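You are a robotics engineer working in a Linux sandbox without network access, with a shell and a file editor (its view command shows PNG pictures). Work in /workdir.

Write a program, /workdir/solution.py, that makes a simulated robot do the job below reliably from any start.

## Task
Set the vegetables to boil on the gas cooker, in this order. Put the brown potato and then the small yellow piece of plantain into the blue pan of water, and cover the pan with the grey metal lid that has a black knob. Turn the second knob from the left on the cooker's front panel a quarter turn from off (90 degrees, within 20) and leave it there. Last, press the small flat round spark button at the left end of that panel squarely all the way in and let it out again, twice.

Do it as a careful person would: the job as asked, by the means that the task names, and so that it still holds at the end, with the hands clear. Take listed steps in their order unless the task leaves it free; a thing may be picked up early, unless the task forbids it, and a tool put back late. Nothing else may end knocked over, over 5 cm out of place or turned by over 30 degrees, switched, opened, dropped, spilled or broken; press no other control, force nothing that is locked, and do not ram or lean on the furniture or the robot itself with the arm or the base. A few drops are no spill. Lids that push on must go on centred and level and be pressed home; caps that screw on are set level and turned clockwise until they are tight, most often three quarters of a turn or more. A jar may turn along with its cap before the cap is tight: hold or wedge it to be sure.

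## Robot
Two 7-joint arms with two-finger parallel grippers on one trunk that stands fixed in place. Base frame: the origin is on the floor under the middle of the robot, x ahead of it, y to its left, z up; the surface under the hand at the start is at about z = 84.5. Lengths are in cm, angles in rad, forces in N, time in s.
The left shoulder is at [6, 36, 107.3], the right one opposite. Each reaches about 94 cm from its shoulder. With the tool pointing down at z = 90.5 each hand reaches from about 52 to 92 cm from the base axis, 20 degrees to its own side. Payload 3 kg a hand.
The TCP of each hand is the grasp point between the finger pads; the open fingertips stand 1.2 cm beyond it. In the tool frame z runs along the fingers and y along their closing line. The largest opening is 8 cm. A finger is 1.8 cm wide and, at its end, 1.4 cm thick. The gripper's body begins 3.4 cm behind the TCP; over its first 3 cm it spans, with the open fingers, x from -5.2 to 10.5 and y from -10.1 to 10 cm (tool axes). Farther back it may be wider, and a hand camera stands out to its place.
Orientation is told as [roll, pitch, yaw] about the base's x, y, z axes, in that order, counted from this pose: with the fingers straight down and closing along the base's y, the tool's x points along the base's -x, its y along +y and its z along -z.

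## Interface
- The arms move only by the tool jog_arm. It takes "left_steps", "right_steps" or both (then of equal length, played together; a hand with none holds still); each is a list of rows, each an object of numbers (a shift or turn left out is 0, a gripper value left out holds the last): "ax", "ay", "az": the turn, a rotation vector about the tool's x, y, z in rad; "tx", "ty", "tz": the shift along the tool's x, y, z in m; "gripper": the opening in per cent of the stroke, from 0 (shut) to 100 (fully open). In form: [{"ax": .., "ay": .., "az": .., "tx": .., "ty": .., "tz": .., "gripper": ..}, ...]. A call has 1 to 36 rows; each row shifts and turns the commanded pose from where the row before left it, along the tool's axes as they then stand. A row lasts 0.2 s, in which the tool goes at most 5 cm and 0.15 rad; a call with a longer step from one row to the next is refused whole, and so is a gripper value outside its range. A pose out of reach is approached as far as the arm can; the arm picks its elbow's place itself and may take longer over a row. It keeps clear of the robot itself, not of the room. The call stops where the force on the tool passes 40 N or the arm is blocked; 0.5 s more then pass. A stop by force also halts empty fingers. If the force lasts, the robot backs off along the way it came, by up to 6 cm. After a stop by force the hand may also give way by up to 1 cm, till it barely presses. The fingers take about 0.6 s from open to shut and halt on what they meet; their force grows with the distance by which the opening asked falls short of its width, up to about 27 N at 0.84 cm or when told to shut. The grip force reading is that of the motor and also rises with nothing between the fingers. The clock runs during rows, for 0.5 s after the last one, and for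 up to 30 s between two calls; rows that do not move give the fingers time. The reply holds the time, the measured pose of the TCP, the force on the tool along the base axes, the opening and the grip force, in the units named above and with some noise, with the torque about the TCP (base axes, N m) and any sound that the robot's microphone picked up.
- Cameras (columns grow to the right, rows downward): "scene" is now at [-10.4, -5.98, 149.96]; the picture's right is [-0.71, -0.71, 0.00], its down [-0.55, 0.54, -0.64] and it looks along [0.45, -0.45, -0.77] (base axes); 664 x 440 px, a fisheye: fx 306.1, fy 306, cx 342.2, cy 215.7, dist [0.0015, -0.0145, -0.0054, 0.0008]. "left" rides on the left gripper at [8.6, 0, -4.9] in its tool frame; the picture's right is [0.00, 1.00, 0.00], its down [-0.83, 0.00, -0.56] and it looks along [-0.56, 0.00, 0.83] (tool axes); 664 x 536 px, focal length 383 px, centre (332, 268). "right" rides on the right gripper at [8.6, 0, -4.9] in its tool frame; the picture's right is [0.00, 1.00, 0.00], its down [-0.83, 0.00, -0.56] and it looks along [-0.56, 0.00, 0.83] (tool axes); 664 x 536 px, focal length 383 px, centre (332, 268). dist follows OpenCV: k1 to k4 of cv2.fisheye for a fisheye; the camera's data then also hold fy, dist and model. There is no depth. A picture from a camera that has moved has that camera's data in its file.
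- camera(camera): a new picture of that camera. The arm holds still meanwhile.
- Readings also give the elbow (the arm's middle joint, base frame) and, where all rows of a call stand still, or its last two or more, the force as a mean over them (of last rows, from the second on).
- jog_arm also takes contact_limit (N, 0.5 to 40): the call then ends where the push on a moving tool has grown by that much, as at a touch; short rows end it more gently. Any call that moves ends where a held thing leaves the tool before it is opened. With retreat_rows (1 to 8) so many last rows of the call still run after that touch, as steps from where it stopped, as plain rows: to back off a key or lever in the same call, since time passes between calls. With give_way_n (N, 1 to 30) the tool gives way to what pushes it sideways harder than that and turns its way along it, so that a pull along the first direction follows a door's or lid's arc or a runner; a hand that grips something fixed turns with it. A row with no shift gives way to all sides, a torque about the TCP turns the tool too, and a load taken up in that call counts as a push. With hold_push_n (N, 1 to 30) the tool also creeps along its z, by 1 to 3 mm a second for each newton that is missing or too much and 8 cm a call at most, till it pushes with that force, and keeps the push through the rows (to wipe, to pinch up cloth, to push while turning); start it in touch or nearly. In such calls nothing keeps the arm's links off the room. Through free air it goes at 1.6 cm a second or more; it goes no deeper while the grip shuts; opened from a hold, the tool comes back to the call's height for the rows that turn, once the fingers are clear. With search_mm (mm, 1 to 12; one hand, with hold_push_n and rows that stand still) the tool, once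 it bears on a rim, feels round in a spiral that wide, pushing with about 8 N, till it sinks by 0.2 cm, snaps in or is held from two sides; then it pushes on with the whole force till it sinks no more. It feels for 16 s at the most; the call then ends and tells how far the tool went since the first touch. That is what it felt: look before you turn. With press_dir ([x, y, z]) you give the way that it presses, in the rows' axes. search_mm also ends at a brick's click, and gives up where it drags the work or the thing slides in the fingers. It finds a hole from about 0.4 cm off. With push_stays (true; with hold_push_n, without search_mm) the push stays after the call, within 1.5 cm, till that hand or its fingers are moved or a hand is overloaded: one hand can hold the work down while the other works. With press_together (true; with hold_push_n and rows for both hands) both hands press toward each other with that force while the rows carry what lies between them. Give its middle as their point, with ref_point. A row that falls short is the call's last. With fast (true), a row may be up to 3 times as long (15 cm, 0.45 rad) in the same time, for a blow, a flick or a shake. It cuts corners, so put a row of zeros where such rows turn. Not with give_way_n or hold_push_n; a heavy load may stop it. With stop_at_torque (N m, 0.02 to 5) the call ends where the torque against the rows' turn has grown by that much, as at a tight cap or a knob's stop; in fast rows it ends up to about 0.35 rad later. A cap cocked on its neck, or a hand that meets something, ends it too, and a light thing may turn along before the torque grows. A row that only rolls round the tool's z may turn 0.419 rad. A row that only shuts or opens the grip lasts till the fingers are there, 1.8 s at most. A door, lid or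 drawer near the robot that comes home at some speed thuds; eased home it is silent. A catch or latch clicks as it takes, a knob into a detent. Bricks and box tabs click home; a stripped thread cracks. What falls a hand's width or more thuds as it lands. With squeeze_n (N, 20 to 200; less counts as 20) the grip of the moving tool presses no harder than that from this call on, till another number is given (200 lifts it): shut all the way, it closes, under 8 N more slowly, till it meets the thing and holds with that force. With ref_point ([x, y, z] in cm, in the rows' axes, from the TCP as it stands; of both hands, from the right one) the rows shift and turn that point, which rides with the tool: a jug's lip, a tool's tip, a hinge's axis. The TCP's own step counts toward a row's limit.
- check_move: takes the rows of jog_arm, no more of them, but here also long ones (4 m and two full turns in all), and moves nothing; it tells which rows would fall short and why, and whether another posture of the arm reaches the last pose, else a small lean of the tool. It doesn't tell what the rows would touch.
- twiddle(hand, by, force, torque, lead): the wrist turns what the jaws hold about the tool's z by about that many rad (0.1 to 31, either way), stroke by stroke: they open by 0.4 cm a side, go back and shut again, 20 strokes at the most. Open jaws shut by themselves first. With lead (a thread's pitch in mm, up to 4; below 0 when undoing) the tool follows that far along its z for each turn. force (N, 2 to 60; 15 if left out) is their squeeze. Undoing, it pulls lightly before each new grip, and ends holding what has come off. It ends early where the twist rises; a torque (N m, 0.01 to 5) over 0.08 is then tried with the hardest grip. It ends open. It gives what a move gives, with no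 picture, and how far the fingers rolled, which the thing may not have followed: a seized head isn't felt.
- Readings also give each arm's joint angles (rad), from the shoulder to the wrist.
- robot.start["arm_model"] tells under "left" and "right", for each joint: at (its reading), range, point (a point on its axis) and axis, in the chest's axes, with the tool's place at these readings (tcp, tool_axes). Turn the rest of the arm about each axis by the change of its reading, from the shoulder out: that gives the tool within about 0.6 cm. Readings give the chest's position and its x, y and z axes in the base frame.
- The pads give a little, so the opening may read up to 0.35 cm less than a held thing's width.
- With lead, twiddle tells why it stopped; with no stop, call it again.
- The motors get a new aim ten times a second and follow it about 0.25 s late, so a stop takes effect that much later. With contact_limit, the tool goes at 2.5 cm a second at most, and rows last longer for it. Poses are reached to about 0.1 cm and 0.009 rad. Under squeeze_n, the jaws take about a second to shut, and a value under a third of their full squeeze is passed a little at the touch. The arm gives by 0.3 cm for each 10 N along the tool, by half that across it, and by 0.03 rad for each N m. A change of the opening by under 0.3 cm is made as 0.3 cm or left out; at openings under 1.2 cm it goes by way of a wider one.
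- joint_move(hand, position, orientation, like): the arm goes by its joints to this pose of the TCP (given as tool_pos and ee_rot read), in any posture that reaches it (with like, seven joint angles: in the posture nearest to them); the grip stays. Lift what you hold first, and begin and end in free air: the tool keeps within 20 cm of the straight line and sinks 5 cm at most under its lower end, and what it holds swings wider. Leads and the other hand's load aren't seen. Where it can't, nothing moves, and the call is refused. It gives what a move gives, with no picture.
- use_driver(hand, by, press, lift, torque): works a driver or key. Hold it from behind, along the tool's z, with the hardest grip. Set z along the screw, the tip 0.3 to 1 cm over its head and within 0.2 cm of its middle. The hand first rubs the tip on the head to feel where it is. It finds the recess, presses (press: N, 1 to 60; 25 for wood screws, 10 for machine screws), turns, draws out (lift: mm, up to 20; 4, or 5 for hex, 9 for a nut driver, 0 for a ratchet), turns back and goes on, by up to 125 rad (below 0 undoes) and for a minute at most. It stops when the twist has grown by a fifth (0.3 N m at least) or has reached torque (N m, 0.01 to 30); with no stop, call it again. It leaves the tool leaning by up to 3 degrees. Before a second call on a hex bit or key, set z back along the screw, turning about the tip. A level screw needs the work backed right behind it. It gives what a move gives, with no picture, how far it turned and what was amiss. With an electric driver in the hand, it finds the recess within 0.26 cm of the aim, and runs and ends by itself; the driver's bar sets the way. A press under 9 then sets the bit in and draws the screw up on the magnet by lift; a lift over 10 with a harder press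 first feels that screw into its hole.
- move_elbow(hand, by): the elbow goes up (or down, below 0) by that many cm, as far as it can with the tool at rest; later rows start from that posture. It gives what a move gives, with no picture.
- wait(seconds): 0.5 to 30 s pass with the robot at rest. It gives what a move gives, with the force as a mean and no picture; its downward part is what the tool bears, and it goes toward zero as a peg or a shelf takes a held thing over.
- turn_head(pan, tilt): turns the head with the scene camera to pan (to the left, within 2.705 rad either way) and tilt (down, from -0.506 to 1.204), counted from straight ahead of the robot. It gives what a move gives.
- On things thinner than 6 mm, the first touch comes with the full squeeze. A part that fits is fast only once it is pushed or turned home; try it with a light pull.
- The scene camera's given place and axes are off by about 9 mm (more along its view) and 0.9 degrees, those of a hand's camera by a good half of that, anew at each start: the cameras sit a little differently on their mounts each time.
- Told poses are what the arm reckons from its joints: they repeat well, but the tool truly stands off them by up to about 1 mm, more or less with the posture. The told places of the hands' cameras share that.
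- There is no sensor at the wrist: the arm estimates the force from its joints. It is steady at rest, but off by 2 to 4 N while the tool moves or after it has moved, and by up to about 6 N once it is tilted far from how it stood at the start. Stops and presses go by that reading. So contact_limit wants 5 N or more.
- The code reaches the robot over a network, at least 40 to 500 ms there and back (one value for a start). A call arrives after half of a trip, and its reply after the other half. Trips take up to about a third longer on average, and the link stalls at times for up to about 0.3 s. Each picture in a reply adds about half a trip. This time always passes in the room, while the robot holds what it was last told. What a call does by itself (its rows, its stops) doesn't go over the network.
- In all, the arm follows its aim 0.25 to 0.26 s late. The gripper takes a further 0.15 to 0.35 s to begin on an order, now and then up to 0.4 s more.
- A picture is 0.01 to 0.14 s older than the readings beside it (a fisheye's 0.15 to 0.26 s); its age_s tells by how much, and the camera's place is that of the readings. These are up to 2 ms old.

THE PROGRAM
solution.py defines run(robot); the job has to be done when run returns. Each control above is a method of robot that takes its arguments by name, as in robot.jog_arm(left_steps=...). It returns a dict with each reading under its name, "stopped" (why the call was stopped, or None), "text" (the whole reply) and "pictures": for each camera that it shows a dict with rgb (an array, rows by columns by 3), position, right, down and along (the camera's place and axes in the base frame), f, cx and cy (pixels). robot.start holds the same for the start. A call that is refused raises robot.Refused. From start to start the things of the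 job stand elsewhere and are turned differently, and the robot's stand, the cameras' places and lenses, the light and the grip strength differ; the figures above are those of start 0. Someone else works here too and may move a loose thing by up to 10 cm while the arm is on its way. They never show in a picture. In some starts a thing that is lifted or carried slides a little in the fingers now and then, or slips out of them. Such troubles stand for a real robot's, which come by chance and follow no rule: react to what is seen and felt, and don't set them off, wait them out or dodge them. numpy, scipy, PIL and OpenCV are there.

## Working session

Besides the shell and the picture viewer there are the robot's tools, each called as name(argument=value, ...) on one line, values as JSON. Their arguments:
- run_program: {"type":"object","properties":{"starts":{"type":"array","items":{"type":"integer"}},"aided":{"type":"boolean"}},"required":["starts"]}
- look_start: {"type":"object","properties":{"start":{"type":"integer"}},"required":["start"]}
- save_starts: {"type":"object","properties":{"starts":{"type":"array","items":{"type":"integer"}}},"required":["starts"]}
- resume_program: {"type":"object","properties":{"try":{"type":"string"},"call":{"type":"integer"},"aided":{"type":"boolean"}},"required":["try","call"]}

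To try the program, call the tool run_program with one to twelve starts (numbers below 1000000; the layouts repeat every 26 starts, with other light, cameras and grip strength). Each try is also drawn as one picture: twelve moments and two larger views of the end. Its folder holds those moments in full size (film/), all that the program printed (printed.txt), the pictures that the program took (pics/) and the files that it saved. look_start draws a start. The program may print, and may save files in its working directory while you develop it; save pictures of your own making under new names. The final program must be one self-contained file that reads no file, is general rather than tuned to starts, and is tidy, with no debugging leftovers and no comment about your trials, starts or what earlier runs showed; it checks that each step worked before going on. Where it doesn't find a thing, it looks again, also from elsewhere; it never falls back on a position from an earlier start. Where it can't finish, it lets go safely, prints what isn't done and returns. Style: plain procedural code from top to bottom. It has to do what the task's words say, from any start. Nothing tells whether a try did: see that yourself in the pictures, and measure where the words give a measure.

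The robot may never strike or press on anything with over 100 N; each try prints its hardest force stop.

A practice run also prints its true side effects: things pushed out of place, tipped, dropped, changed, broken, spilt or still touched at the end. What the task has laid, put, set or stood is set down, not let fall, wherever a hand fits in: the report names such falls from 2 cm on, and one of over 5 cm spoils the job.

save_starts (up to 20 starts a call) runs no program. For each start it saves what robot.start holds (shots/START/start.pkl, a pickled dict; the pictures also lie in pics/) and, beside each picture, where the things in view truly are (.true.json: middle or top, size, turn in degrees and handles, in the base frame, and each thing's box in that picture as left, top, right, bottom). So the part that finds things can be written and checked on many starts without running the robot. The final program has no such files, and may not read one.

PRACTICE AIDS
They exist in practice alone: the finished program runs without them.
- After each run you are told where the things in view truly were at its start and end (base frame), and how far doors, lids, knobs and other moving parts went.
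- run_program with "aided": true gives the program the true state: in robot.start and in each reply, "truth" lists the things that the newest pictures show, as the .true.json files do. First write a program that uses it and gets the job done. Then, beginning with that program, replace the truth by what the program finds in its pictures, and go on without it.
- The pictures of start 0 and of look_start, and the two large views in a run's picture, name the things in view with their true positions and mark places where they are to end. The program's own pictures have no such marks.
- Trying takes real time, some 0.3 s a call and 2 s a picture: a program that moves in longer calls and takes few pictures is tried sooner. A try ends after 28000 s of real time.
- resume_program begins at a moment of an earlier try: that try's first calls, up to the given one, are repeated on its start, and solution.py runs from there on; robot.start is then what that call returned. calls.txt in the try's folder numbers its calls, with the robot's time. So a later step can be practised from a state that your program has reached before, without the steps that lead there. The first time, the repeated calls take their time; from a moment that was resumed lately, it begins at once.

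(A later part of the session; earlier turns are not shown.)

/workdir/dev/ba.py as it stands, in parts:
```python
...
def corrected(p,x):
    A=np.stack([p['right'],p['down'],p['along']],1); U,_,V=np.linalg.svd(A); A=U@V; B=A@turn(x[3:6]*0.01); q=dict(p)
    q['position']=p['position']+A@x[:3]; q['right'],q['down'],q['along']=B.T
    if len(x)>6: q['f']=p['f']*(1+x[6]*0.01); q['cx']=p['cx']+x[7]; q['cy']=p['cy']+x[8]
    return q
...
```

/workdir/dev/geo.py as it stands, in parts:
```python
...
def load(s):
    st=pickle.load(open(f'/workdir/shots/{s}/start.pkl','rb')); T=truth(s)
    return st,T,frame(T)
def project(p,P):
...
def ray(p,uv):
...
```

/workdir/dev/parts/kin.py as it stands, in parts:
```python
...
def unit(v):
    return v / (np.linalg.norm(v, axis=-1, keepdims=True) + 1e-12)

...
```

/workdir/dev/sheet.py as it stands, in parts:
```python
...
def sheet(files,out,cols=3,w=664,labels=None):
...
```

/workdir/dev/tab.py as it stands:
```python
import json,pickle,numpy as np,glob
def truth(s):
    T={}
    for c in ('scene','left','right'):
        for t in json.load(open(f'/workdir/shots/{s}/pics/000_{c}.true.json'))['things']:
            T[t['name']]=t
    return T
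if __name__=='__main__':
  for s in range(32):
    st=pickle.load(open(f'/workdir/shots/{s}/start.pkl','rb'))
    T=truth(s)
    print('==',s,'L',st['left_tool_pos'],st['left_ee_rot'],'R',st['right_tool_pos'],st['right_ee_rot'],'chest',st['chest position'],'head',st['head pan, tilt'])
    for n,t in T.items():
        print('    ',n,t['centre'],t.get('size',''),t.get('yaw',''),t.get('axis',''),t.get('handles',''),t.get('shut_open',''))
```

```bash
cd /workdir; cat runs/007_start18/log.txt; echo; cat runs/007_start12/log.txt; echo; cat dev/geo.py dev/sheet.py dev/t6.py dev/t4.py dev/ba.py | head -220
```

```text
potato th 0 up 0.9 tilt0 0 91.2 | w 0.0 0.0 0.0 f 19.8 [-1.2, 1.7, -1.0] | grip ([0.0, 0.0, 0.0], 0.0, 0, [88.5, 93.9]) | lift ([0.0, 0.0, 0.0], 0.0, 0, [88.5, 93.9]) stopped in row 3 (left hand): the arm was blocked; the commanded pose is now the measured one
potato th 30 up 0.9 tilt0 0 91.2 | w 4.74 4.73 4.12 f 24.7 [-2.2, 2.2, 6.3] | grip ([-0.1, 0.5, -0.2], -5.0, 20, [87.9, 95.0]) | lift ([-0.5, 0.1, -2.4], -16.0, 31, [89.1, 98.2]) None
potato th 60 up 0.9 tilt0 27 91.0 | w 4.34 4.34 4.18 f 24.5 [0.6, 3.7, 7.3] | grip ([-0.0, 0.4, 0.0], 7.0, 43, [86.2, 95.8]) | lift ([-0.1, 0.1, -2.7], 5.0, 47, [89.1, 98.3]) None
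potato th 90 up 0.9 tilt0 27 91.0 | w 5.28 5.28 5.28 f 25.1 [-0.5, 1.5, -0.4] | grip ([0.0, 0.1, 0.0], 1.0, 28, [86.6, 95.4]) | lift ([-0.1, 0.1, -4.1], 1.0, 29, [90.7, 99.4]) None
potato th 120 up 0.9 tilt0 27 91.0 | w 5.44 5.44 5.44 f 24.5 [-3.9, 1.6, 4.3] | grip ([-0.7, 0.1, -0.1], 18.0, 15, [87.5, 94.8]) | lift ([-0.7, 0.1, -3.2], 19.0, 15, [90.6, 97.8]) None
potato th 150 up 0.9 tilt0 27 91.0 | w 7.43 7.43 0.0 f 24.8 [-0.3, 0.8, 2.0] | grip ([-0.1, 0.3, 0.0], -1.0, 24, [86.9, 95.2]) | lift ([0.4, -0.6, -0.2], -4.0, 0, [88.5, 93.9]) stopped in row 2 (left hand): the held thing left the tool; the commanded pose is now the measured one
fried  th 0 up 1.2 tilt0 0 89.9 | w 2.82 2.62 2.59 f 25.1 [0.0, 2.0, -0.4] | grip ([0.1, 0.0, -0.1], 0.0, 0, [88.5, 91.4]) | lift ([0.0, -0.1, -4.0], 2.0, 5, [92.3, 95.5]) None
fried  th 50 up 1.2 tilt0 1 89.9 | w 2.77 2.62 2.6 f 25.3 [-1.9, 0.7, 0.3] | grip ([-0.1, -0.2, -0.1], 1.0, 1, [88.5, 91.4]) | lift ([0.0, 0.0, -4.0], 1.0, 1, [92.5, 95.4]) None

potato th 120 up 0.1 tilt0 0 91.2 | w 5.57 5.57 5.57 f 33.8 [0.6, -1.5, 0.0] | grip ([-0.1, 0.4, 0.0], 6.0, 3, [88.3, 94.1]) | lift ([0.1, 0.3, -4.0], 6.0, 3, [92.3, 98.0]) None
potato th 150 up 0.1 tilt0 0 91.2 | w 5.86 5.86 5.68 f 33.4 [0.0, -2.6, 10.1] | grip ([0.0, 0.1, -0.2], 21.0, 5, [88.4, 94.4]) | lift ([-0.1, 0.4, -2.8], 24.0, 11, [90.5, 97.6]) None
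potato th 0 up 0.1 tilt0 29 91.0 | w 5.16 5.16 4.18 f 33.9 [-3.2, 1.2, 13.5] | grip ([-0.4, 0.2, -0.3], -35.0, 19, [87.6, 94.9]) | lift ([-0.8, 0.2, -1.8], -51.0, 37, [88.0, 97.5]) None
potato th 30 up 0.1 tilt0 27 91.0 | w 4.76 4.76 4.76 f 33.7 [-2.6, 0.7, 12.7] | grip ([-0.3, 0.2, -0.2], -14.0, 46, [86.5, 95.8]) | lift ([-0.1, 0.1, -3.0], -14.0, 46, [89.4, 98.6]) None
potato th 60 up 0.1 tilt0 27 91.0 | w 4.55 4.55 4.41 f 33.2 [0.1, -0.1, 6.8] | grip ([-0.1, 0.2, -0.1], 2.0, 49, [86.3, 95.9]) | lift ([-0.3, 0.1, -3.3], 0.0, 52, [89.6, 99.0]) None
potato th 90 up 0.1 tilt0 27 91.0 | w 5.34 5.34 5.34 f 33.9 [0.0, -1.2, -1.3] | grip ([-0.0, 0.1, 0.0], 1.0, 27, [86.6, 95.3]) | lift ([-0.0, 0.1, -4.0], 1.0, 27, [90.7, 99.3]) None
fried  th 0 up 1.2 tilt0 0 89.9 | w 0.0 0.0 0.0 f 23.7 [0.0, -0.3, -1.8] | grip ([0.0, 0.0, 0.0], 0.0, 0, [88.5, 91.3]) | lift ([0.0, 0.0, 0.0], 0.0, 0, [88.5, 91.3]) None
fried  th 50 up 1.2 tilt0 0 89.9 | w 0.0 0.0 0.0 f 26.4 [-0.2, -0.8, -0.9] | grip ([0.0, 0.0, 0.0], 0.0, 0, [88.5, 91.3]) | lift ([0.0, 0.0, 0.0], 0.0, 0, [88.5, 91.3]) None

import json,pickle,numpy as np,cv2,sys
sys.path.insert(0,'/workdir/dev')
from tab import truth
def Rz(a):
    c,s=np.cos(a),np.sin(a); return np.array([[c,-s,0],[s,c,0],[0,0,1.]])
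def frame(T):
    k=T['front left ring knob']; a=k['axis']
    yaw=np.round(np.arctan2(a[1],a[0])/np.radians(5))*np.radians(5)
    return np.array([k['centre'][0],k['centre'][1],0.]),Rz(yaw)
def load(s):
    st=pickle.load(open(f'/workdir/shots/{s}/start.pkl','rb')); T=truth(s)
    return st,T,frame(T)
def project(p,P):
    d=np.asarray(P,float)-p['position']
    x,y,z=d@p['right'],d@p['down'],d@p['along']
    if p.get('model')=='fisheye':
        r=np.hypot(x,y)+1e-9; t=np.arctan2(r,z); k=p['dist']
        td=t*(1+k[0]*t**2+k[1]*t**4+k[2]*t**6+k[3]*t**8)
        td=np.where(t>1.3,1e3,td)
        return np.stack([p['cx']+p['f']*td*x/r,p['cy']+p['fy']*td*y/r],-1)
    z=np.where(z<1e-3,1e-3,z)
    return np.stack([p['cx']+p['f']*x/z,p['cy']+p['f']*y/z],-1)
def ray(p,uv):
    uv=np.asarray(uv,float)
    x=(uv[...,0]-p['cx'])/p['f'];y=(uv[...,1]-p['cy'])/p.get('fy',p['f'])
    if p.get('model')=='fisheye':
        td=np.hypot(x,y)+1e-9;t=td.copy();k=p['dist']
        for _ in range(20): t=td/(1+k[0]*t**2+k[1]*t**4+k[2]*t**6+k[3]*t**8)
        x,y,z=np.sin(t)*x/td,np.sin(t)*y/td,np.cos(t)
    else: z=np.ones_like(x)
    d=x[...,None]*p['right']+y[...,None]*p['down']+z[...,None]*p['along']
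    return d/np.linalg.norm(d,axis=-1,keepdims=True)
def ortho(p,fr,z,ur,vr,res):
    o,R=fr
    U,V=np.meshgrid(np.arange(ur[1],ur[0],-res),np.arange(vr[1],vr[0],-res),indexing='ij')
    P=np.stack([U,V,np.full_like(U,z)],-1)@R.T+o
    uv=project(p,P).astype(np.float32)
    return cv2.remap(np.ascontiguousarray(p['rgb'][...,::-1]),uv[...,0],uv[...,1],cv2.INTER_LINEAR)
def grid(im,ur,vr,res,step=10):
    im=im.copy()
    for u in range(int(np.ceil(ur[0]/step))*step,int(ur[1]),step):
        r=int((ur[1]-u)/res); cv2.line(im,(0,r),(im.shape[1],r),(0,255,0),1); cv2.putText(im,str(u),(2,r-2),0,0.45,(0,255,255),1)
    for v in range(int(np.ceil(vr[0]/step))*step,int(vr[1]),step):
        c=int((vr[1]-v)/res); cv2.line(im,(c,0),(c,im.shape[0]),(0,255,0),1); cv2.putText(im,str(v),(c+2,12),0,0.45,(0,255,255),1)
    return im
def pic(path):
    p=json.load(open(path[:-4]+'.json'))
    for k in ('position','right','down','along','dist'):
        if k in p: p[k]=np.array(p[k],float)
    p['rgb']=cv2.imread(path)[...,::-1].copy(); return p
import sys,cv2,numpy as np
def sheet(files,out,cols=3,w=664,labels=None):
    ims=[]
    for i,f in enumerate(files):
        im=cv2.imread(f) if isinstance(f,str) else f.copy()
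        im=cv2.resize(im,(w,int(im.shape[0]*w/im.shape[1])),interpolation=cv2.INTER_AREA)
        lab=labels[i] if labels else (f[-34:] if isinstance(f,str) else str(i))
        cv2.putText(im,lab,(4,16),0,0.5,(0,0,0),3);cv2.putText(im,lab,(4,16),0,0.5,(0,255,255),1)
        ims.append(im)
    h=max(i.shape[0] for i in ims)
    ims=[np.pad(i,((0,h-i.shape[0]),(0,0),(0,0))) for i in ims]
    while len(ims)%cols: ims.append(np.zeros_like(ims[0]))
    cv2.imwrite(out,np.vstack([np.hstack(ims[i:i+cols]) for i in range(0,len(ims),cols)]))
if __name__=='__main__':
    sheet(sys.argv[4:],sys.argv[1],int(sys.argv[2]),int(sys.argv[3]))
from ba import *
from scipy.ndimage import map_coordinates, gaussian_filter, gaussian_filter1d
def toolpic(x,f=382.8):
    al=unit(np.array([-0.5623,0,0.8269]))
    return corrected(dict(position=np.array([8.6,0,-4.9]),right=np.array([0,1.,0]),down=np.cross(al,[0,1,0]),along=al,f=f,cx=332.,cy=268.),x)
def lines(g):
    y1,x1,y2,z2=g[:4]; t=np.linspace(0,1,40)[:,None]; P=[];T=[]
    for s in (-1,1):
        for a,b in (((x1,y1+g[4]*0.7,0.65),(x1,y1-g[4]*0.7,-0.65)),((0.65,y2+g[5]*0.65,z2),(-0.55,y2-g[5]*0.55,z2))):
            a,b=np.array(a)*[1,s,1],np.array(b)*[1,s,1]
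            P.append(a+t*(b-a)); T.append(np.tile(unit(b-a)*s,(40,1)))
    return np.vstack(P),np.vstack(T)
def samp(im,uv): return map_coordinates(im,[uv[...,1]-0.5,uv[...,0]-0.5],order=1,cval=np.nan)
def normals(p,P,T):
    uv=project(p,P); d=unit(project(p,P+0.01*T)-uv); return uv,np.stack([d[...,1],-d[...,0]],-1)
def detect(rgb,g,x=None):
    im=gaussian_filter(rgb.astype(np.float32).mean(2),0.7); P,T=lines(g)
    if x is None:
        G=np.stack(np.meshgrid(np.arange(-1.2,1.21,.08),np.arange(-1.2,1.21,.08),np.arange(-2,2.01,.1)),-1).reshape(-1,3)
        p=toolpic(np.zeros(6)); A=np.stack([p['right'],p['down'],p['along']],1)
        uv,n=normals(p,P[::8]-(G@A.T)[:,None],T[::8])
        sc=np.nan_to_num(np.clip(samp(im,uv+4*n)-samp(im,uv-4*n),-50,80),nan=30).mean(1)
        x=np.r_[G[sc.argmax()],0,0,0]
    for reach in (8,3):
        uv,n=normals(toolpic(x),P,T); s=np.arange(-reach,reach+.01,0.25)
        pr=samp(im,uv[:,None]+s[:,None]*n[:,None]); d=np.nan_to_num(np.gradient(pr,axis=1)); d=gaussian_filter1d(d,2,axis=1)
        k=d.argmax(1); ok=(d.max(1)>3)&np.isfinite(pr).all(1)&(k>0)&(k<len(s)-1); kk=np.clip(k,1,len(s)-2); i=np.arange(len(k))
        off=s[kk]+0.25*0.5*(d[i,kk-1]-d[i,kk+1])/(d[i,kk-1]-2*d[i,kk]+d[i,kk+1]-1e-9)
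        E=uv+off[:,None]*n
        f=lambda x,g=g: np.r_[resid(x,g,E,ok)/0.4,x/SIG]
        r=least_squares(f,x,loss='soft_l1'); x=r.x
    return x,E,ok
SIG=np.array([.3,.3,.6,.6,.6,.6])
def resid(x,g,E,ok):
    uv,n=normals(toolpic(x),*lines(g)); return dot(E-uv,n)[ok]
if __name__=='__main__':
    ims=[load(s)[0]['pictures'][h]['rgb'] for s in range(32) for h in HANDS]
    g=np.array([5.0,0.88,4.87,-0.75,0,0]); cal=pickle.load(open('cal6.pkl','rb'))
    X=[None]*64
    for it in range(4):
        D=[detect(im,g,x) for im,x in zip(ims,X)]; X=np.array([d[0] for d in D])
        # joint step: eliminate the per-picture poses
        H=np.zeros((6,6));b=np.zeros(6)
        for x,E,ok in D:
            f=lambda v: np.r_[resid(v[:6],v[6:],E,ok)/0.4,v[:6]/SIG]
            v=np.r_[x,g]; r=f(v); J=np.stack([(f(v+1e-5*e)-r)/1e-5 for e in np.eye(12)],1); w=1/np.sqrt(1+np.r_[r[:-6],np.zeros(6)]**2)**.5
            J*=w[:,None]; r=r*w; Pj=np.eye(len(r))-J[:,:6]@np.linalg.pinv(J[:,:6]); H+=J[:,6:].T@Pj@J[:,6:]; b+=J[:,6:].T@Pj@r
        print(g,'mean',X.mean(0),'sd',X.std(0),'rms',np.round(np.percentile([resid(x,g,E,ok).std() for x,E,ok in D],[50,90,100]),2),min(ok.sum() for _,_,ok in D))
        g=g-np.linalg.solve(H+np.diag([0,0,0,0,1e9,1e9]),b)
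    print(X[12],cal['left']);print(X[13],cal['right']); np.save('fing.npy',X)
from geo import *
exec(open('parts/kin.py').read()); exec(open('parts/plan0.py').read())
np.set_printoptions(precision=2,suppress=True,linewidth=200)
d=pickle.load(open('/workdir/runs/006_start6/data.pkl','rb'))
SIGN=np.array([1,1,1,-1,1,-1,1.])
def jac(h,q):
    o,A=link_frames(h,q); z=A[0,:7,:,2]*SIGN[:,None]*MIRROR[h][1]
    return np.vstack([np.cross(z,o[0,7]-o[0,:7]).T/100,z.T]),o[0,7],A[0,7]
def follow(h,q,p1,R1,n=30):
    _,p0,R0=jac(h,q); rv=Rotation.from_matrix(R0.T@R1).as_rotvec(); q=q.copy()
    for i in range(1,n+1):
        for _ in range(2):
            J,p,R=jac(h,q)
            e=np.r_[(p0+(p1-p0)*i/n-p)/100,Rotation.from_matrix(R0@turn(rv*i/n)@R.T).as_rotvec()]
            q+=np.linalg.pinv(J)@e
    return q
if __name__=='__main__':
    for h,q0,q1,p0,R0,p,R,step in d['log']:
        print(q0,'->',q1,' minnorm diff',q1-follow(h,q0,np.array(p),R))
    st,T,fr=load(6); w={'o':fr[0],'R':fr[1]}
    S=d['shots']; a,b=S[9]['r'],S[10]['r']; w['q']={h:np.array(a[h+'_joint angles']) for h in HANDS}
    qb=np.array(b['left_joint angles']); path=route(w,'left',qb); print(w['q'],path)
    qa=w['q']['left']
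    for qq in path:
        for q in np.linspace(qa,qq,10):
            o,A=link_frames('left',q); print((o[0,7]-fr[0]),(o[0,3]-fr[0]),clearance(w,'left',q,True)[0])
        qa=qq
from geo import *
from scipy.optimize import least_squares
exec(open('parts/kin.py').read())
np.set_printoptions(precision=3,suppress=True,linewidth=200)
def corrected(p,x):
    A=np.stack([p['right'],p['down'],p['along']],1); U,_,V=np.linalg.svd(A); A=U@V; B=A@turn(x[3:6]*0.01); q=dict(p)
    q['position']=p['position']+A@x[:3]; q['right'],q['down'],q['along']=B.T
    if len(x)>6: q['f']=p['f']*(1+x[6]*0.01); q['cx']=p['cx']+x[7]; q['cy']=p['cy']+x[8]
    return q
def matches(pics):
    sift=cv2.SIFT_create(3000,contrastThreshold=0.02); K=[]
    for p in pics:
        m=np.full((536,664),255,np.uint8); m[350:,:230]=0; m[350:,434:]=0
        K.append(sift.detectAndCompute(cv2.cvtColor(p['rgb'],cv2.COLOR_RGB2GRAY),m))
    M=[]
    for i in range(len(pics)):
        for j in range(i):
            if np.linalg.norm(pics[i]['position']-pics[j]['position'])<2: continue
            mm=[a for a,b in cv2.BFMatcher().knnMatch(K[i][1],K[j][1],k=2) if a.distance<0.7*b.distance]
            if len(mm)<12: continue
            a=np.array([K[i][0][m.queryIdx].pt for m in mm])+0.25;b=np.array([K[j][0][m.trainIdx].pt for m in mm])+0.25
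            e=epi(pics[i],pics[j],a,b); k=abs(e)<25
            if k.sum()>=10: M.append((i,j,a[k],b[k]))
    return M
def epi(p,q,a,b):
    r,s=ray(p,a),ray(q,b); t=unit(q['position']-p['position']); n1=np.cross(t,r); n2=np.cross(t,s)
    return dot(n1,s)/np.sqrt(dot(n1,n1)+dot(n2,n2))*383
def solve(pics,M,n=6):
    f=lambda x: np.concatenate([epi(corrected(pics[i],x),corrected(pics[j],x),a,b) for i,j,a,b in M]+[x*0.3])
    x=np.zeros(n)
    for sc in (5,1,0.4): r=least_squares(f,x,loss='cauchy',f_scale=sc); x=r.x
    sd=np.sqrt(np.diag(np.linalg.inv(r.jac.T@r.jac)))*0.3
    print('x',x,'sd',sd,'med',np.median(abs(r.fun)).round(3),len(r.fun),len(M)); return x
if __name__=='__main__':
    d=pickle.load(open('/workdir/runs/006_start6/data.pkl','rb')); out={}
    for h in HANDS:
        pics=[s['pic'] for s in d['shots'] if s['hand']==h and s['tag']!='hand']
        M=matches(pics); out[h]=solve(pics,M); solve(pics,M,9)
    pickle.dump(out,open('cal6.pkl','wb'))
```

View /workdir/runs/007_start6/film.png

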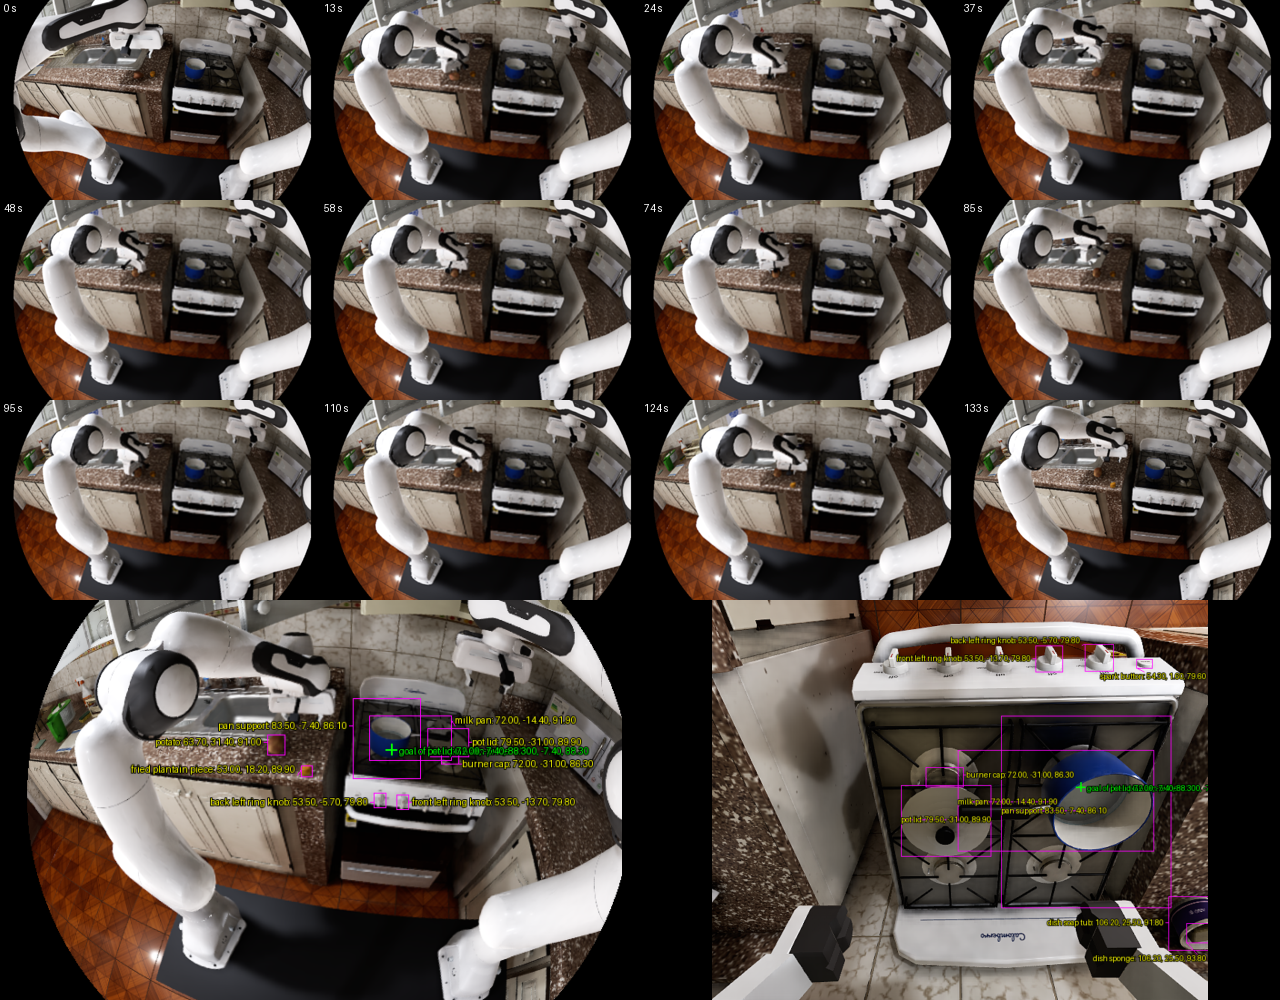

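```bash
cd /workdir/dev; cat > t10.py <<'E'
from geo import *
from sheet import sheet
ims=[];lab=[]
for s in (6,12):
    d=pickle.load(open(f'/workdir/runs/007_start{s}/data.pkl','rb'))['shots']
    for i,x in enumerate(d[:24]):
        if x['tag'] in('after',): continue
        im=x['pic']['rgb'][...,::-1]
        ims.append(im[180:536,130:534]); lab.append(f"{s} {i//4} {x['tag']}")
sheet(ims,'/workdir/view/a.png',6,260,lab)
E
python t10.py
```

```text
(no output)
```

View /workdir/view/a.png

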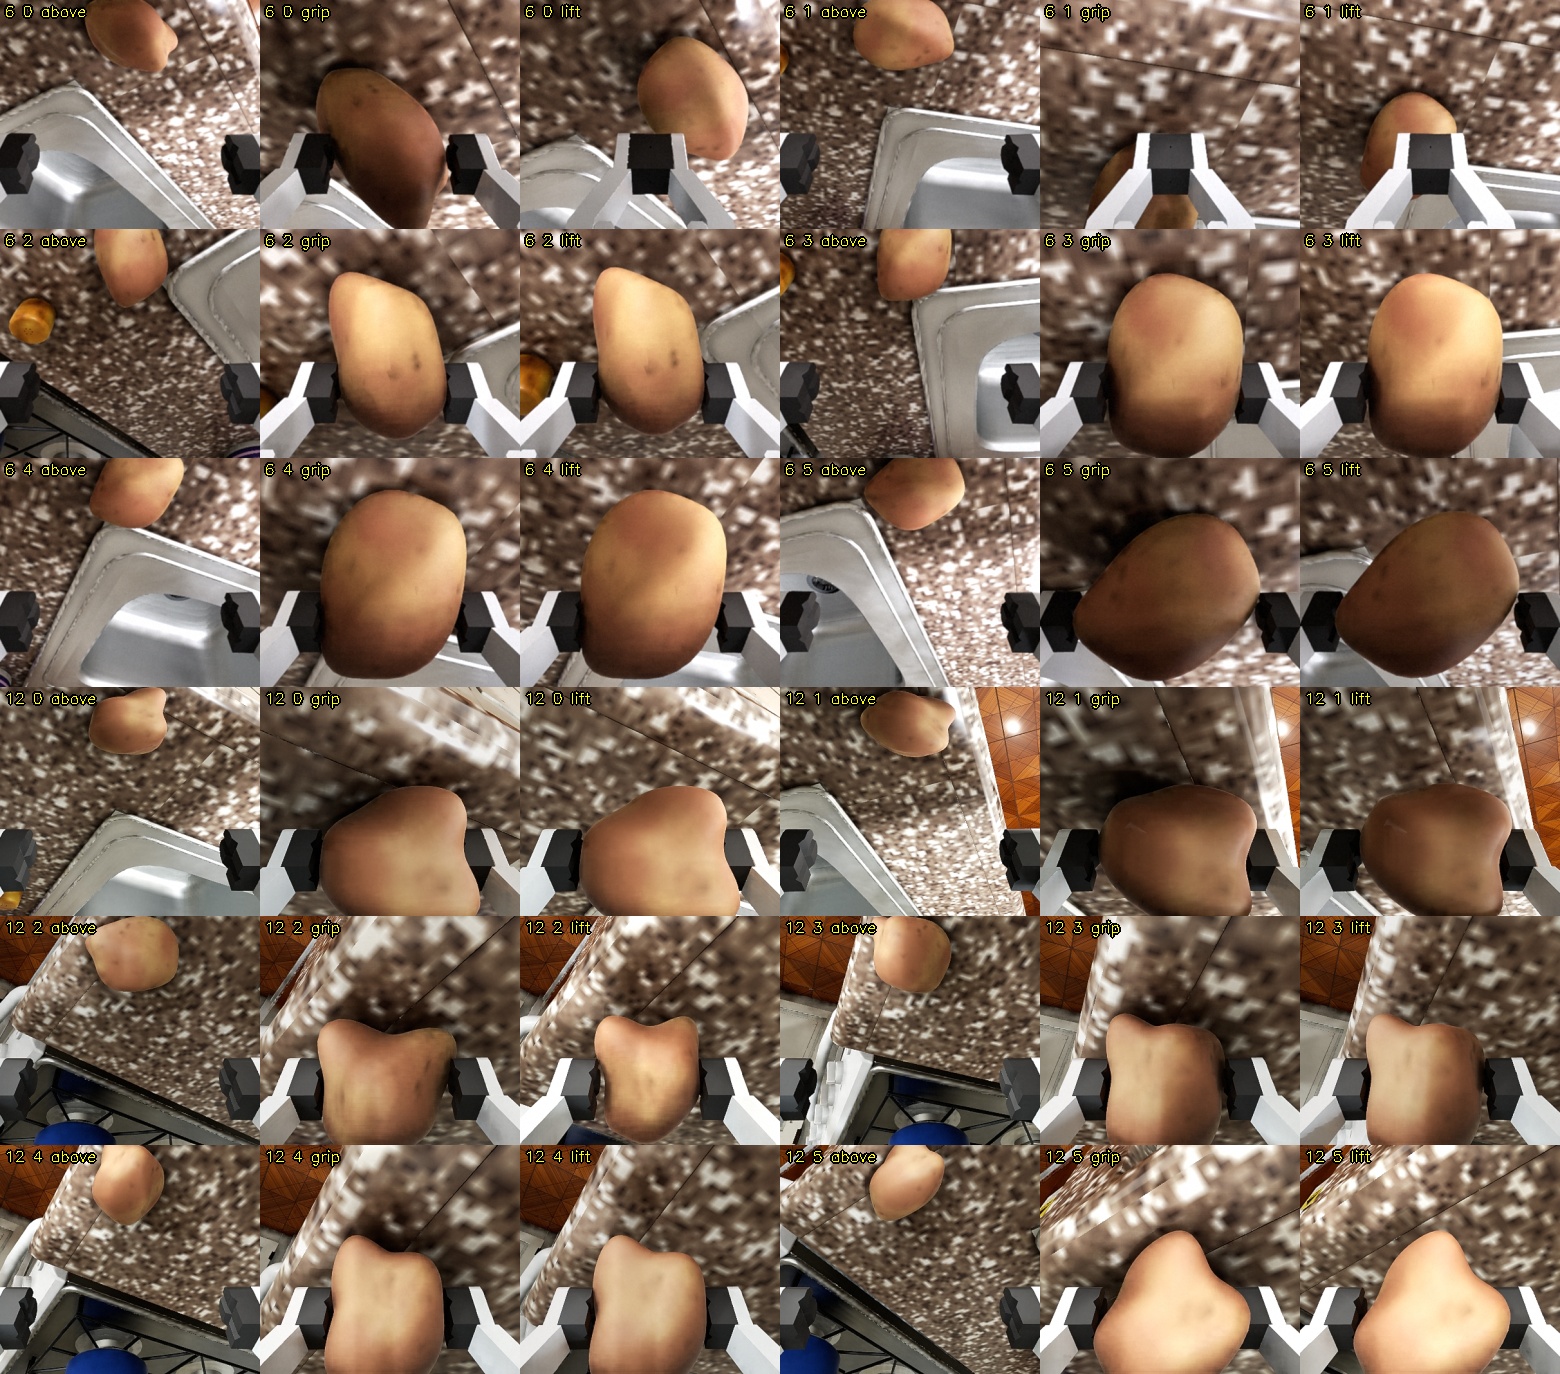

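```bash
cd /workdir/dev; cat > t11.py <<'E'
from geo import *
from sheet import sheet
import collections
D=collections.defaultdict(list)
for s in range(26):
    st,T,(o,R)=load(s)
    for n,t in T.items():
        c=(np.array(t['centre'])-o)@R
        D[n].append(np.r_[c])
for n,v in D.items():
    v=np.array(v); print(n,len(v),v.mean(0).round(1),np.ptp(v,axis=0).round(1))
d=pickle.load(open('/workdir/runs/007_start18/data.pkl','rb'))['shots']
print([t for t in d[-2]['truth'] if 'plant' in t['name']])
ims=[x['pic']['rgb'][...,::-1] for x in d[24:27]]
d=pickle.load(open('/workdir/runs/006_start6/data.pkl','rb'))['shots']
ims+=[x['pic']['rgb'][...,::-1] for x in d if x['tag']=='panel']
sheet(ims,'/workdir/view/a.png',3,560)
E
python t11.py
```

```text
potato 26 [23.2 37.3 91.2] [35.  15.1  0.2]
milk pan 26 [18.5 -0.7 91.9] [0. 0. 0.]
fried plantain piece 26 [17.7 36.7 89.9] [33.3 16.6  0. ]
pot lid 26 [ 26.  -17.3  89.9] [0.1 0.1 0. ]
front left ring knob 26 [ 0.   0.  79.8] [0. 0. 0.]
spark button 26 [ 0.8 15.3 79.6] [0.1 0.1 0. ]
burner cap 17 [ 19.9 -17.3  86.3] [23.   0.1  0. ]
front right ring knob 17 [ 0.  -8.  79.8] [0.1 0.  0. ]
back right ring knob 15 [ -0.  -16.   79.8] [0. 0. 0.]
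oven knob 12 [ -0.  -24.5  79.8] [0. 0. 0.]
back left ring knob 6 [ 0.   8.  79.8] [0.1 0.1 0. ]
pan support 9 [ 30.  -14.7  86.1] [ 0.  23.6  0. ]
corner cupboard left door 1 [ 17.2   3.6 169.7] [0. 0. 0.]
[{'name': 'fried plantain piece', 'centre': [63.6, 20.3, 93.9], 'size': [3.7, 3.7, 2.8], 'yaw': -65.0, 'tilt': 1, 'foot_top_z': [92.5, 95.4]}]
```

View /workdir/view/a.png

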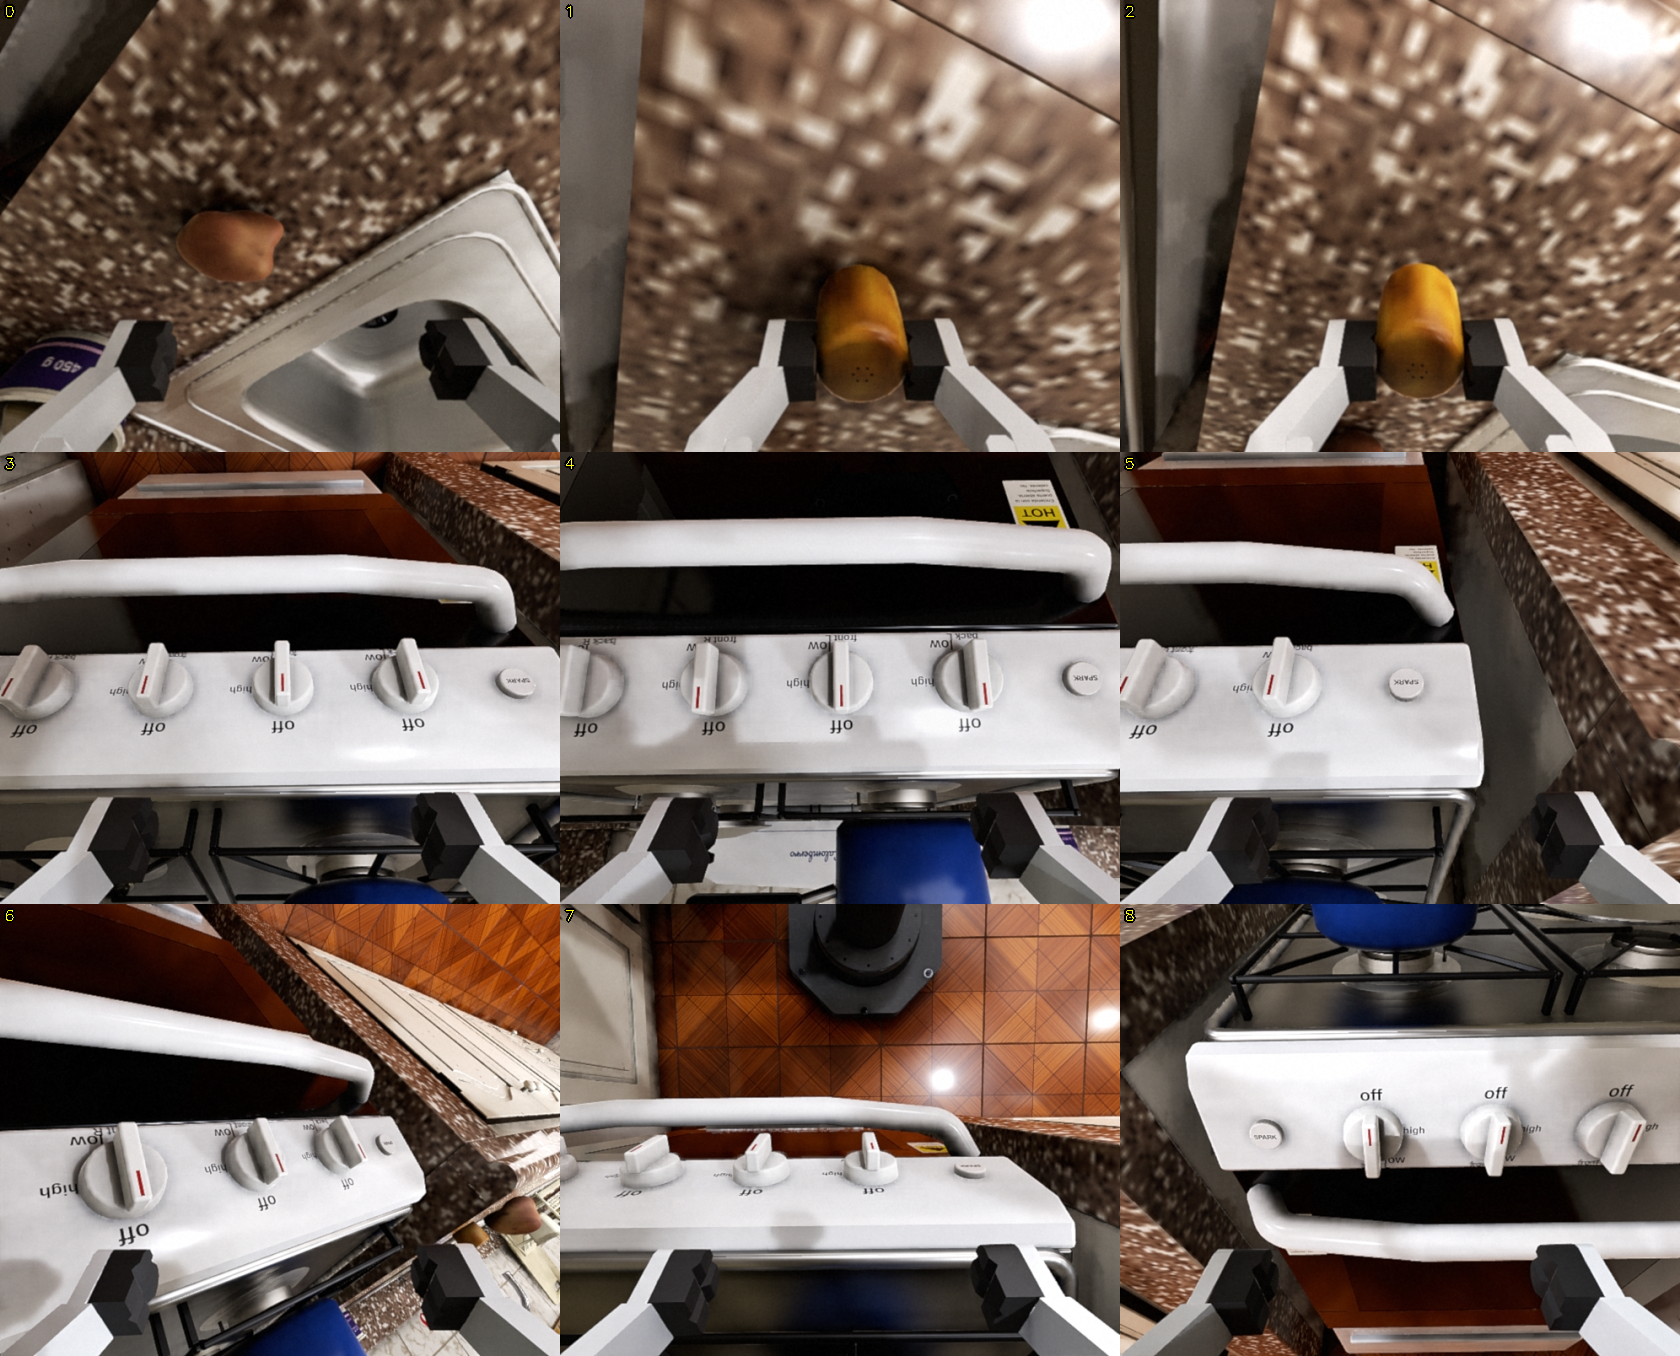

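```bash
cd /workdir/dev; cat > t12.py <<'E'
from ba import *
from sheet import sheet
st,T,fr=load(6); o,R=fr
d=pickle.load(open('/workdir/runs/006_start6/data.pkl','rb'))['shots']; cal=pickle.load(open('cal6.pkl','rb'))
P=[corrected(x['pic'],cal['right']) for x in d if x['tag']=='panel']
k=664/560
# silhouettes of the oven handle near v=0 (pixels in the 560-wide tiles)
obs={0:[(282,104),(282,142)],1:[(282,66),(282,113)],4:[(200,194),(200,220)],5:[(380,319),(380,358)]}
L=[]
for i,pts in obs.items():
    for uv in pts:
        r=ray(P[i],np.array(uv)*k)@R; c=(P[i]['position']-o)@R
        n=unit(np.array([r[2],-r[0]])); L.append((n,c[[0,2]]))
f=lambda x:[abs(n@(x[:2]-c))-x[2] for n,c in L]
r=least_squares(f,[-4,71,1.2]); print(r.x,r.fun)
for p in P: print((p['position']-o)@R,p['along']@R)
# knob bar: rectify on planes along the axis
ax=np.array([0.976,0,-0.22]); up=np.array([0.22,0,0.976]); ims=[]
for dd in (-0.9,0.3,1.6,2.0):
  for i in (0,1,2,3,4,5):
    a,b=np.meshgrid(np.arange(3,-3,-0.025),np.arange(3,-3,-0.025))
    Q=(np.array([0,0,79.8])-dd*ax+a[...,None]*np.array([0,1,0])+b[...,None]*up)@R.T+o
    uv=(project(P[i],Q)-0.5).astype(np.float32); im=cv2.remap(np.ascontiguousarray(P[i]['rgb'][...,::-1]),uv[...,0],uv[...,1],cv2.INTER_CUBIC)
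    for g in range(0,240,40): im[g,::3]=(0,200,0); im[::3,g]=(0,200,0)
    ims.append(im)
sheet(ims,'/workdir/view/a.png',6,240,[f'{dd} v{i}' for dd in (-0.9,0.3,1.6,2.0) for i in range(6)])
E
python t12.py
```

```text
[-3.728 72.196  1.311] [-0.052  0.089  0.042 -0.05  -0.043 -0.106  0.062  0.058]
[-14.261  -0.151  94.78 ] [ 0.679 -0.01  -0.734]
[-18.218  -0.182  87.655] [ 0.912 -0.008 -0.409]
[-14.28   14.848  92.741] [ 0.733 -0.01  -0.681]
[-14.208 -12.174  89.707] [ 0.59   0.624 -0.513]
[ -4.202   5.887 102.987] [ 0.076 -0.007 -0.997]
[-14.85    5.982  95.226] [ 0.709  0.005 -0.706]
```

View /workdir/view/a.png

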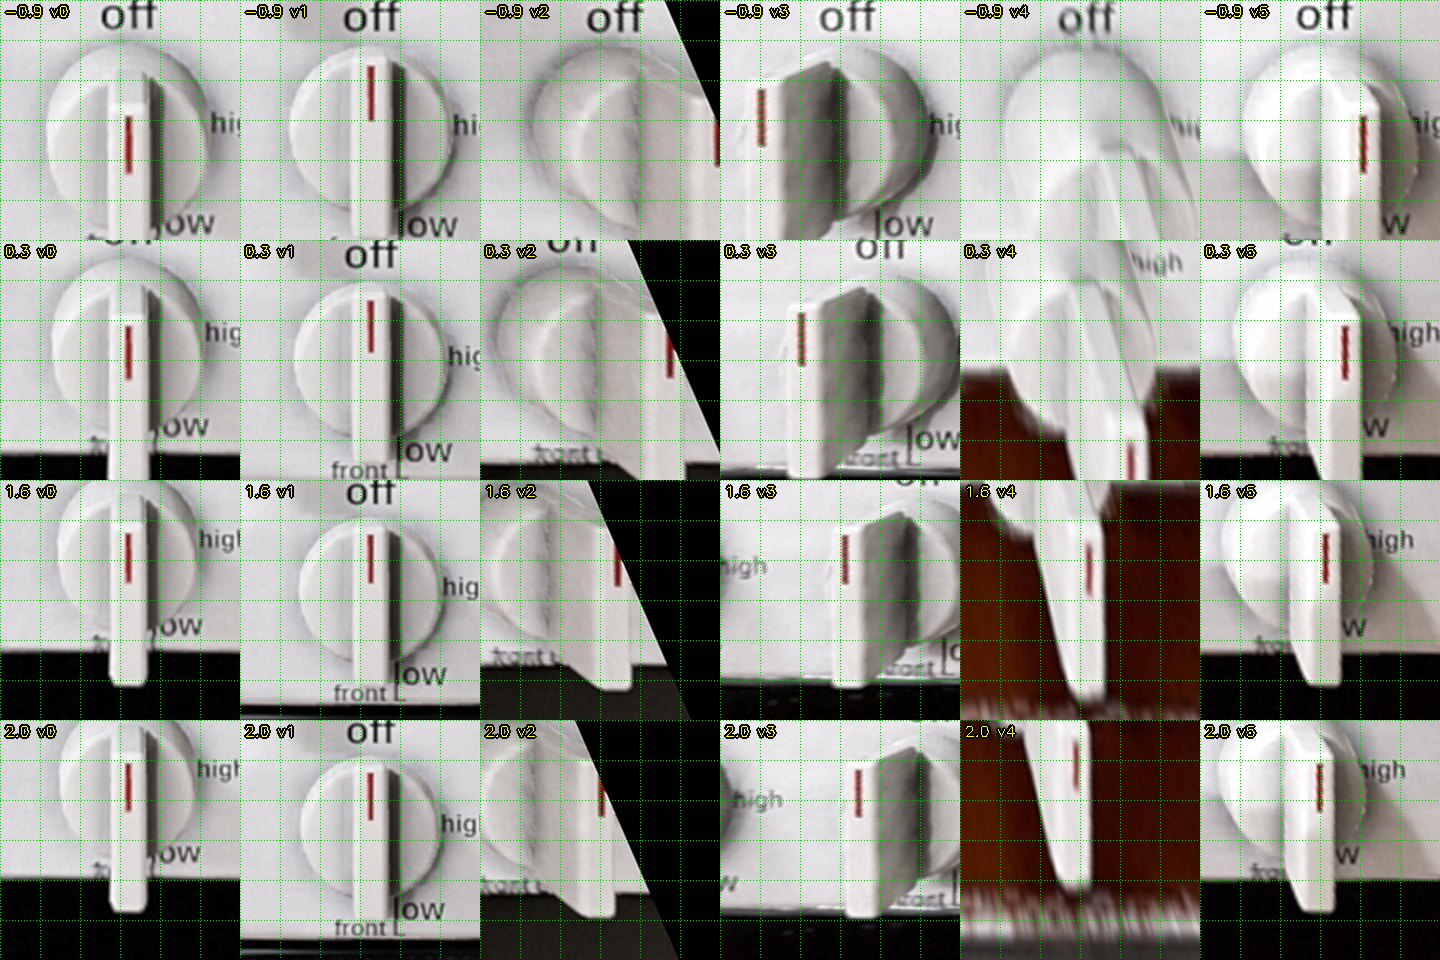

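```bash
cd /workdir; grep -h "^jm" runs/006_start6/printed.txt runs/005_start6/printed.txt | head -40; grep -h joint_move runs/006_start6/calls.txt | head -5 | cut -c1-400
```

```text
jm left t 6.8 err [-0.01  0.    0.01 -0.    0.    0.   -0.  ] None
jm left t 8.2 err [-0.14 -0.01  0.15  0.   -0.01 -0.    0.01] None
jm left t 9.7 err [-0.05 -0.02  0.06  0.   -0.02 -0.01  0.01] None
jm left t 11.2 err [-0.04 -0.04  0.07  0.01 -0.04 -0.03  0.03] None
jm left t 13.1 err [-0.01 -0.06  0.07  0.01 -0.06 -0.04  0.03] None
jm left t 16.6 err [ 0.02 -0.06  0.02  0.01 -0.04 -0.05  0.02] None
jm left t 19.6 err [ 0.02 -0.04  0.    0.   -0.02 -0.05  0.  ] None
jm left t 22.6 err [ 0.02 -0.06  0.01  0.   -0.03 -0.05  0.01] None
jm left t 24.2 err [ 0.02 -0.06  0.01  0.   -0.04 -0.05  0.01] None
jm left t 27.3 err [-0.   -0.06  0.02  0.01 -0.05 -0.04  0.03] None
jm left t 28.9 err [-0.06 -0.03  0.07  0.   -0.04 -0.02  0.03] None
jm left t 30.3 err [-0.02  0.01  0.02 -0.    0.02  0.   -0.02] None
jm left t 33.5 err [-0.06 -0.02  0.06  0.   -0.02 -0.01  0.01] None
jm left t 35.2 err [-0.01 -0.04  0.02  0.01 -0.04 -0.02  0.03] None
jm left t 36.8 err [ 0.01 -0.03  0.    0.   -0.03 -0.02  0.02] None
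jm left t 38.3 err [ 0.   -0.02  0.    0.   -0.02 -0.01  0.02] None
jm left t 40.9 err [-0.    0.01 -0.   -0.    0.01  0.01 -0.  ] None
jm left t 47.3 err [-0.    0.02  0.    0.    0.02  0.01 -0.02] None
jm left t 49.1 err [-0.18 -0.01  0.18  0.   -0.   -0.01  0.  ] None
jm left t 50.8 err [ 0.01  0.01 -0.    0.    0.    0.   -0.01] None
jm left t 52.7 err [-0.02 -0.03  0.03  0.   -0.02 -0.    0.03] None
jm left t 54.7 err [-0.01 -0.02  0.03  0.   -0.02  0.    0.02] None
jm left t 61.6 err [-0.    0.02 -0.01 -0.    0.03 -0.02 -0.02] None
jm left t 62.9 err [ 0.12  0.06 -0.14 -0.34  0.43  0.09 -0.43] stopped (left hand): the force on the tool passed its limit at 55 N (the readings are from after the stop); the commanded pose is now the measured one
jm left t 65.1 err [-0.02  0.08  0.02 -0.    0.03 -0.07  0.02] None
jm right t 68.4 err [ 0.13 -0.01 -0.12  0.    0.01 -0.   -0.  ] None
jm right t 71.5 err [ 0.01  0.   -0.01  0.    0.   -0.   -0.01] None
jm right t 73.3 err [ 0.02  0.02  0.03  0.04  0.27  0.   -0.23] None
jm right t 76.2 err [ 0.01 -0.01 -0.    0.    0.04 -0.   -0.04] None
jm right t 77.6 err [ 0.07 -0.03 -0.07 -0.    0.06  0.01 -0.04] None
jm right t 81.0 err [ 0.02  0.01 -0.02 -0.   -0.04  0.    0.03] None
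jm right t 82.7 err [ 0.   -0.01  0.    0.    0.02 -0.   -0.02] None
jm right t 85.8 err [-0.   -0.01  0.    0.    0.01 -0.01 -0.  ] None
jm right t 87.5 err [ 0.01 -0.03 -0.01 -0.    0.04 -0.   -0.03] None
jm right t 89.2 err [ 0.03 -0.03 -0.05 -0.    0.04 -0.01 -0.03] None
jm right t 92.3 err [ 0.02 -0.01 -0.02  0.    0.01 -0.01 -0.01] None
jm right t 94.0 err [-0.01  0.01  0.01  0.   -0.01  0.01 -0.  ] None
jm right t 95.8 err [ 0.03 -0.01 -0.03 -0.    0.   -0.01  0.  ] None
jm right t 99.4 err [-0.02  0.01  0.02  0.   -0.01  0.01 -0.  ] None
jm right t 101.2 err [ 0.02 -0.05 -0.04  0.    0.03 -0.05 -0.01] None
4 6.8 s joint_move
5 8.2 s joint_move
6 9.7 s joint_move
7 11.2 s joint_move
8 13.1 s joint_move
```

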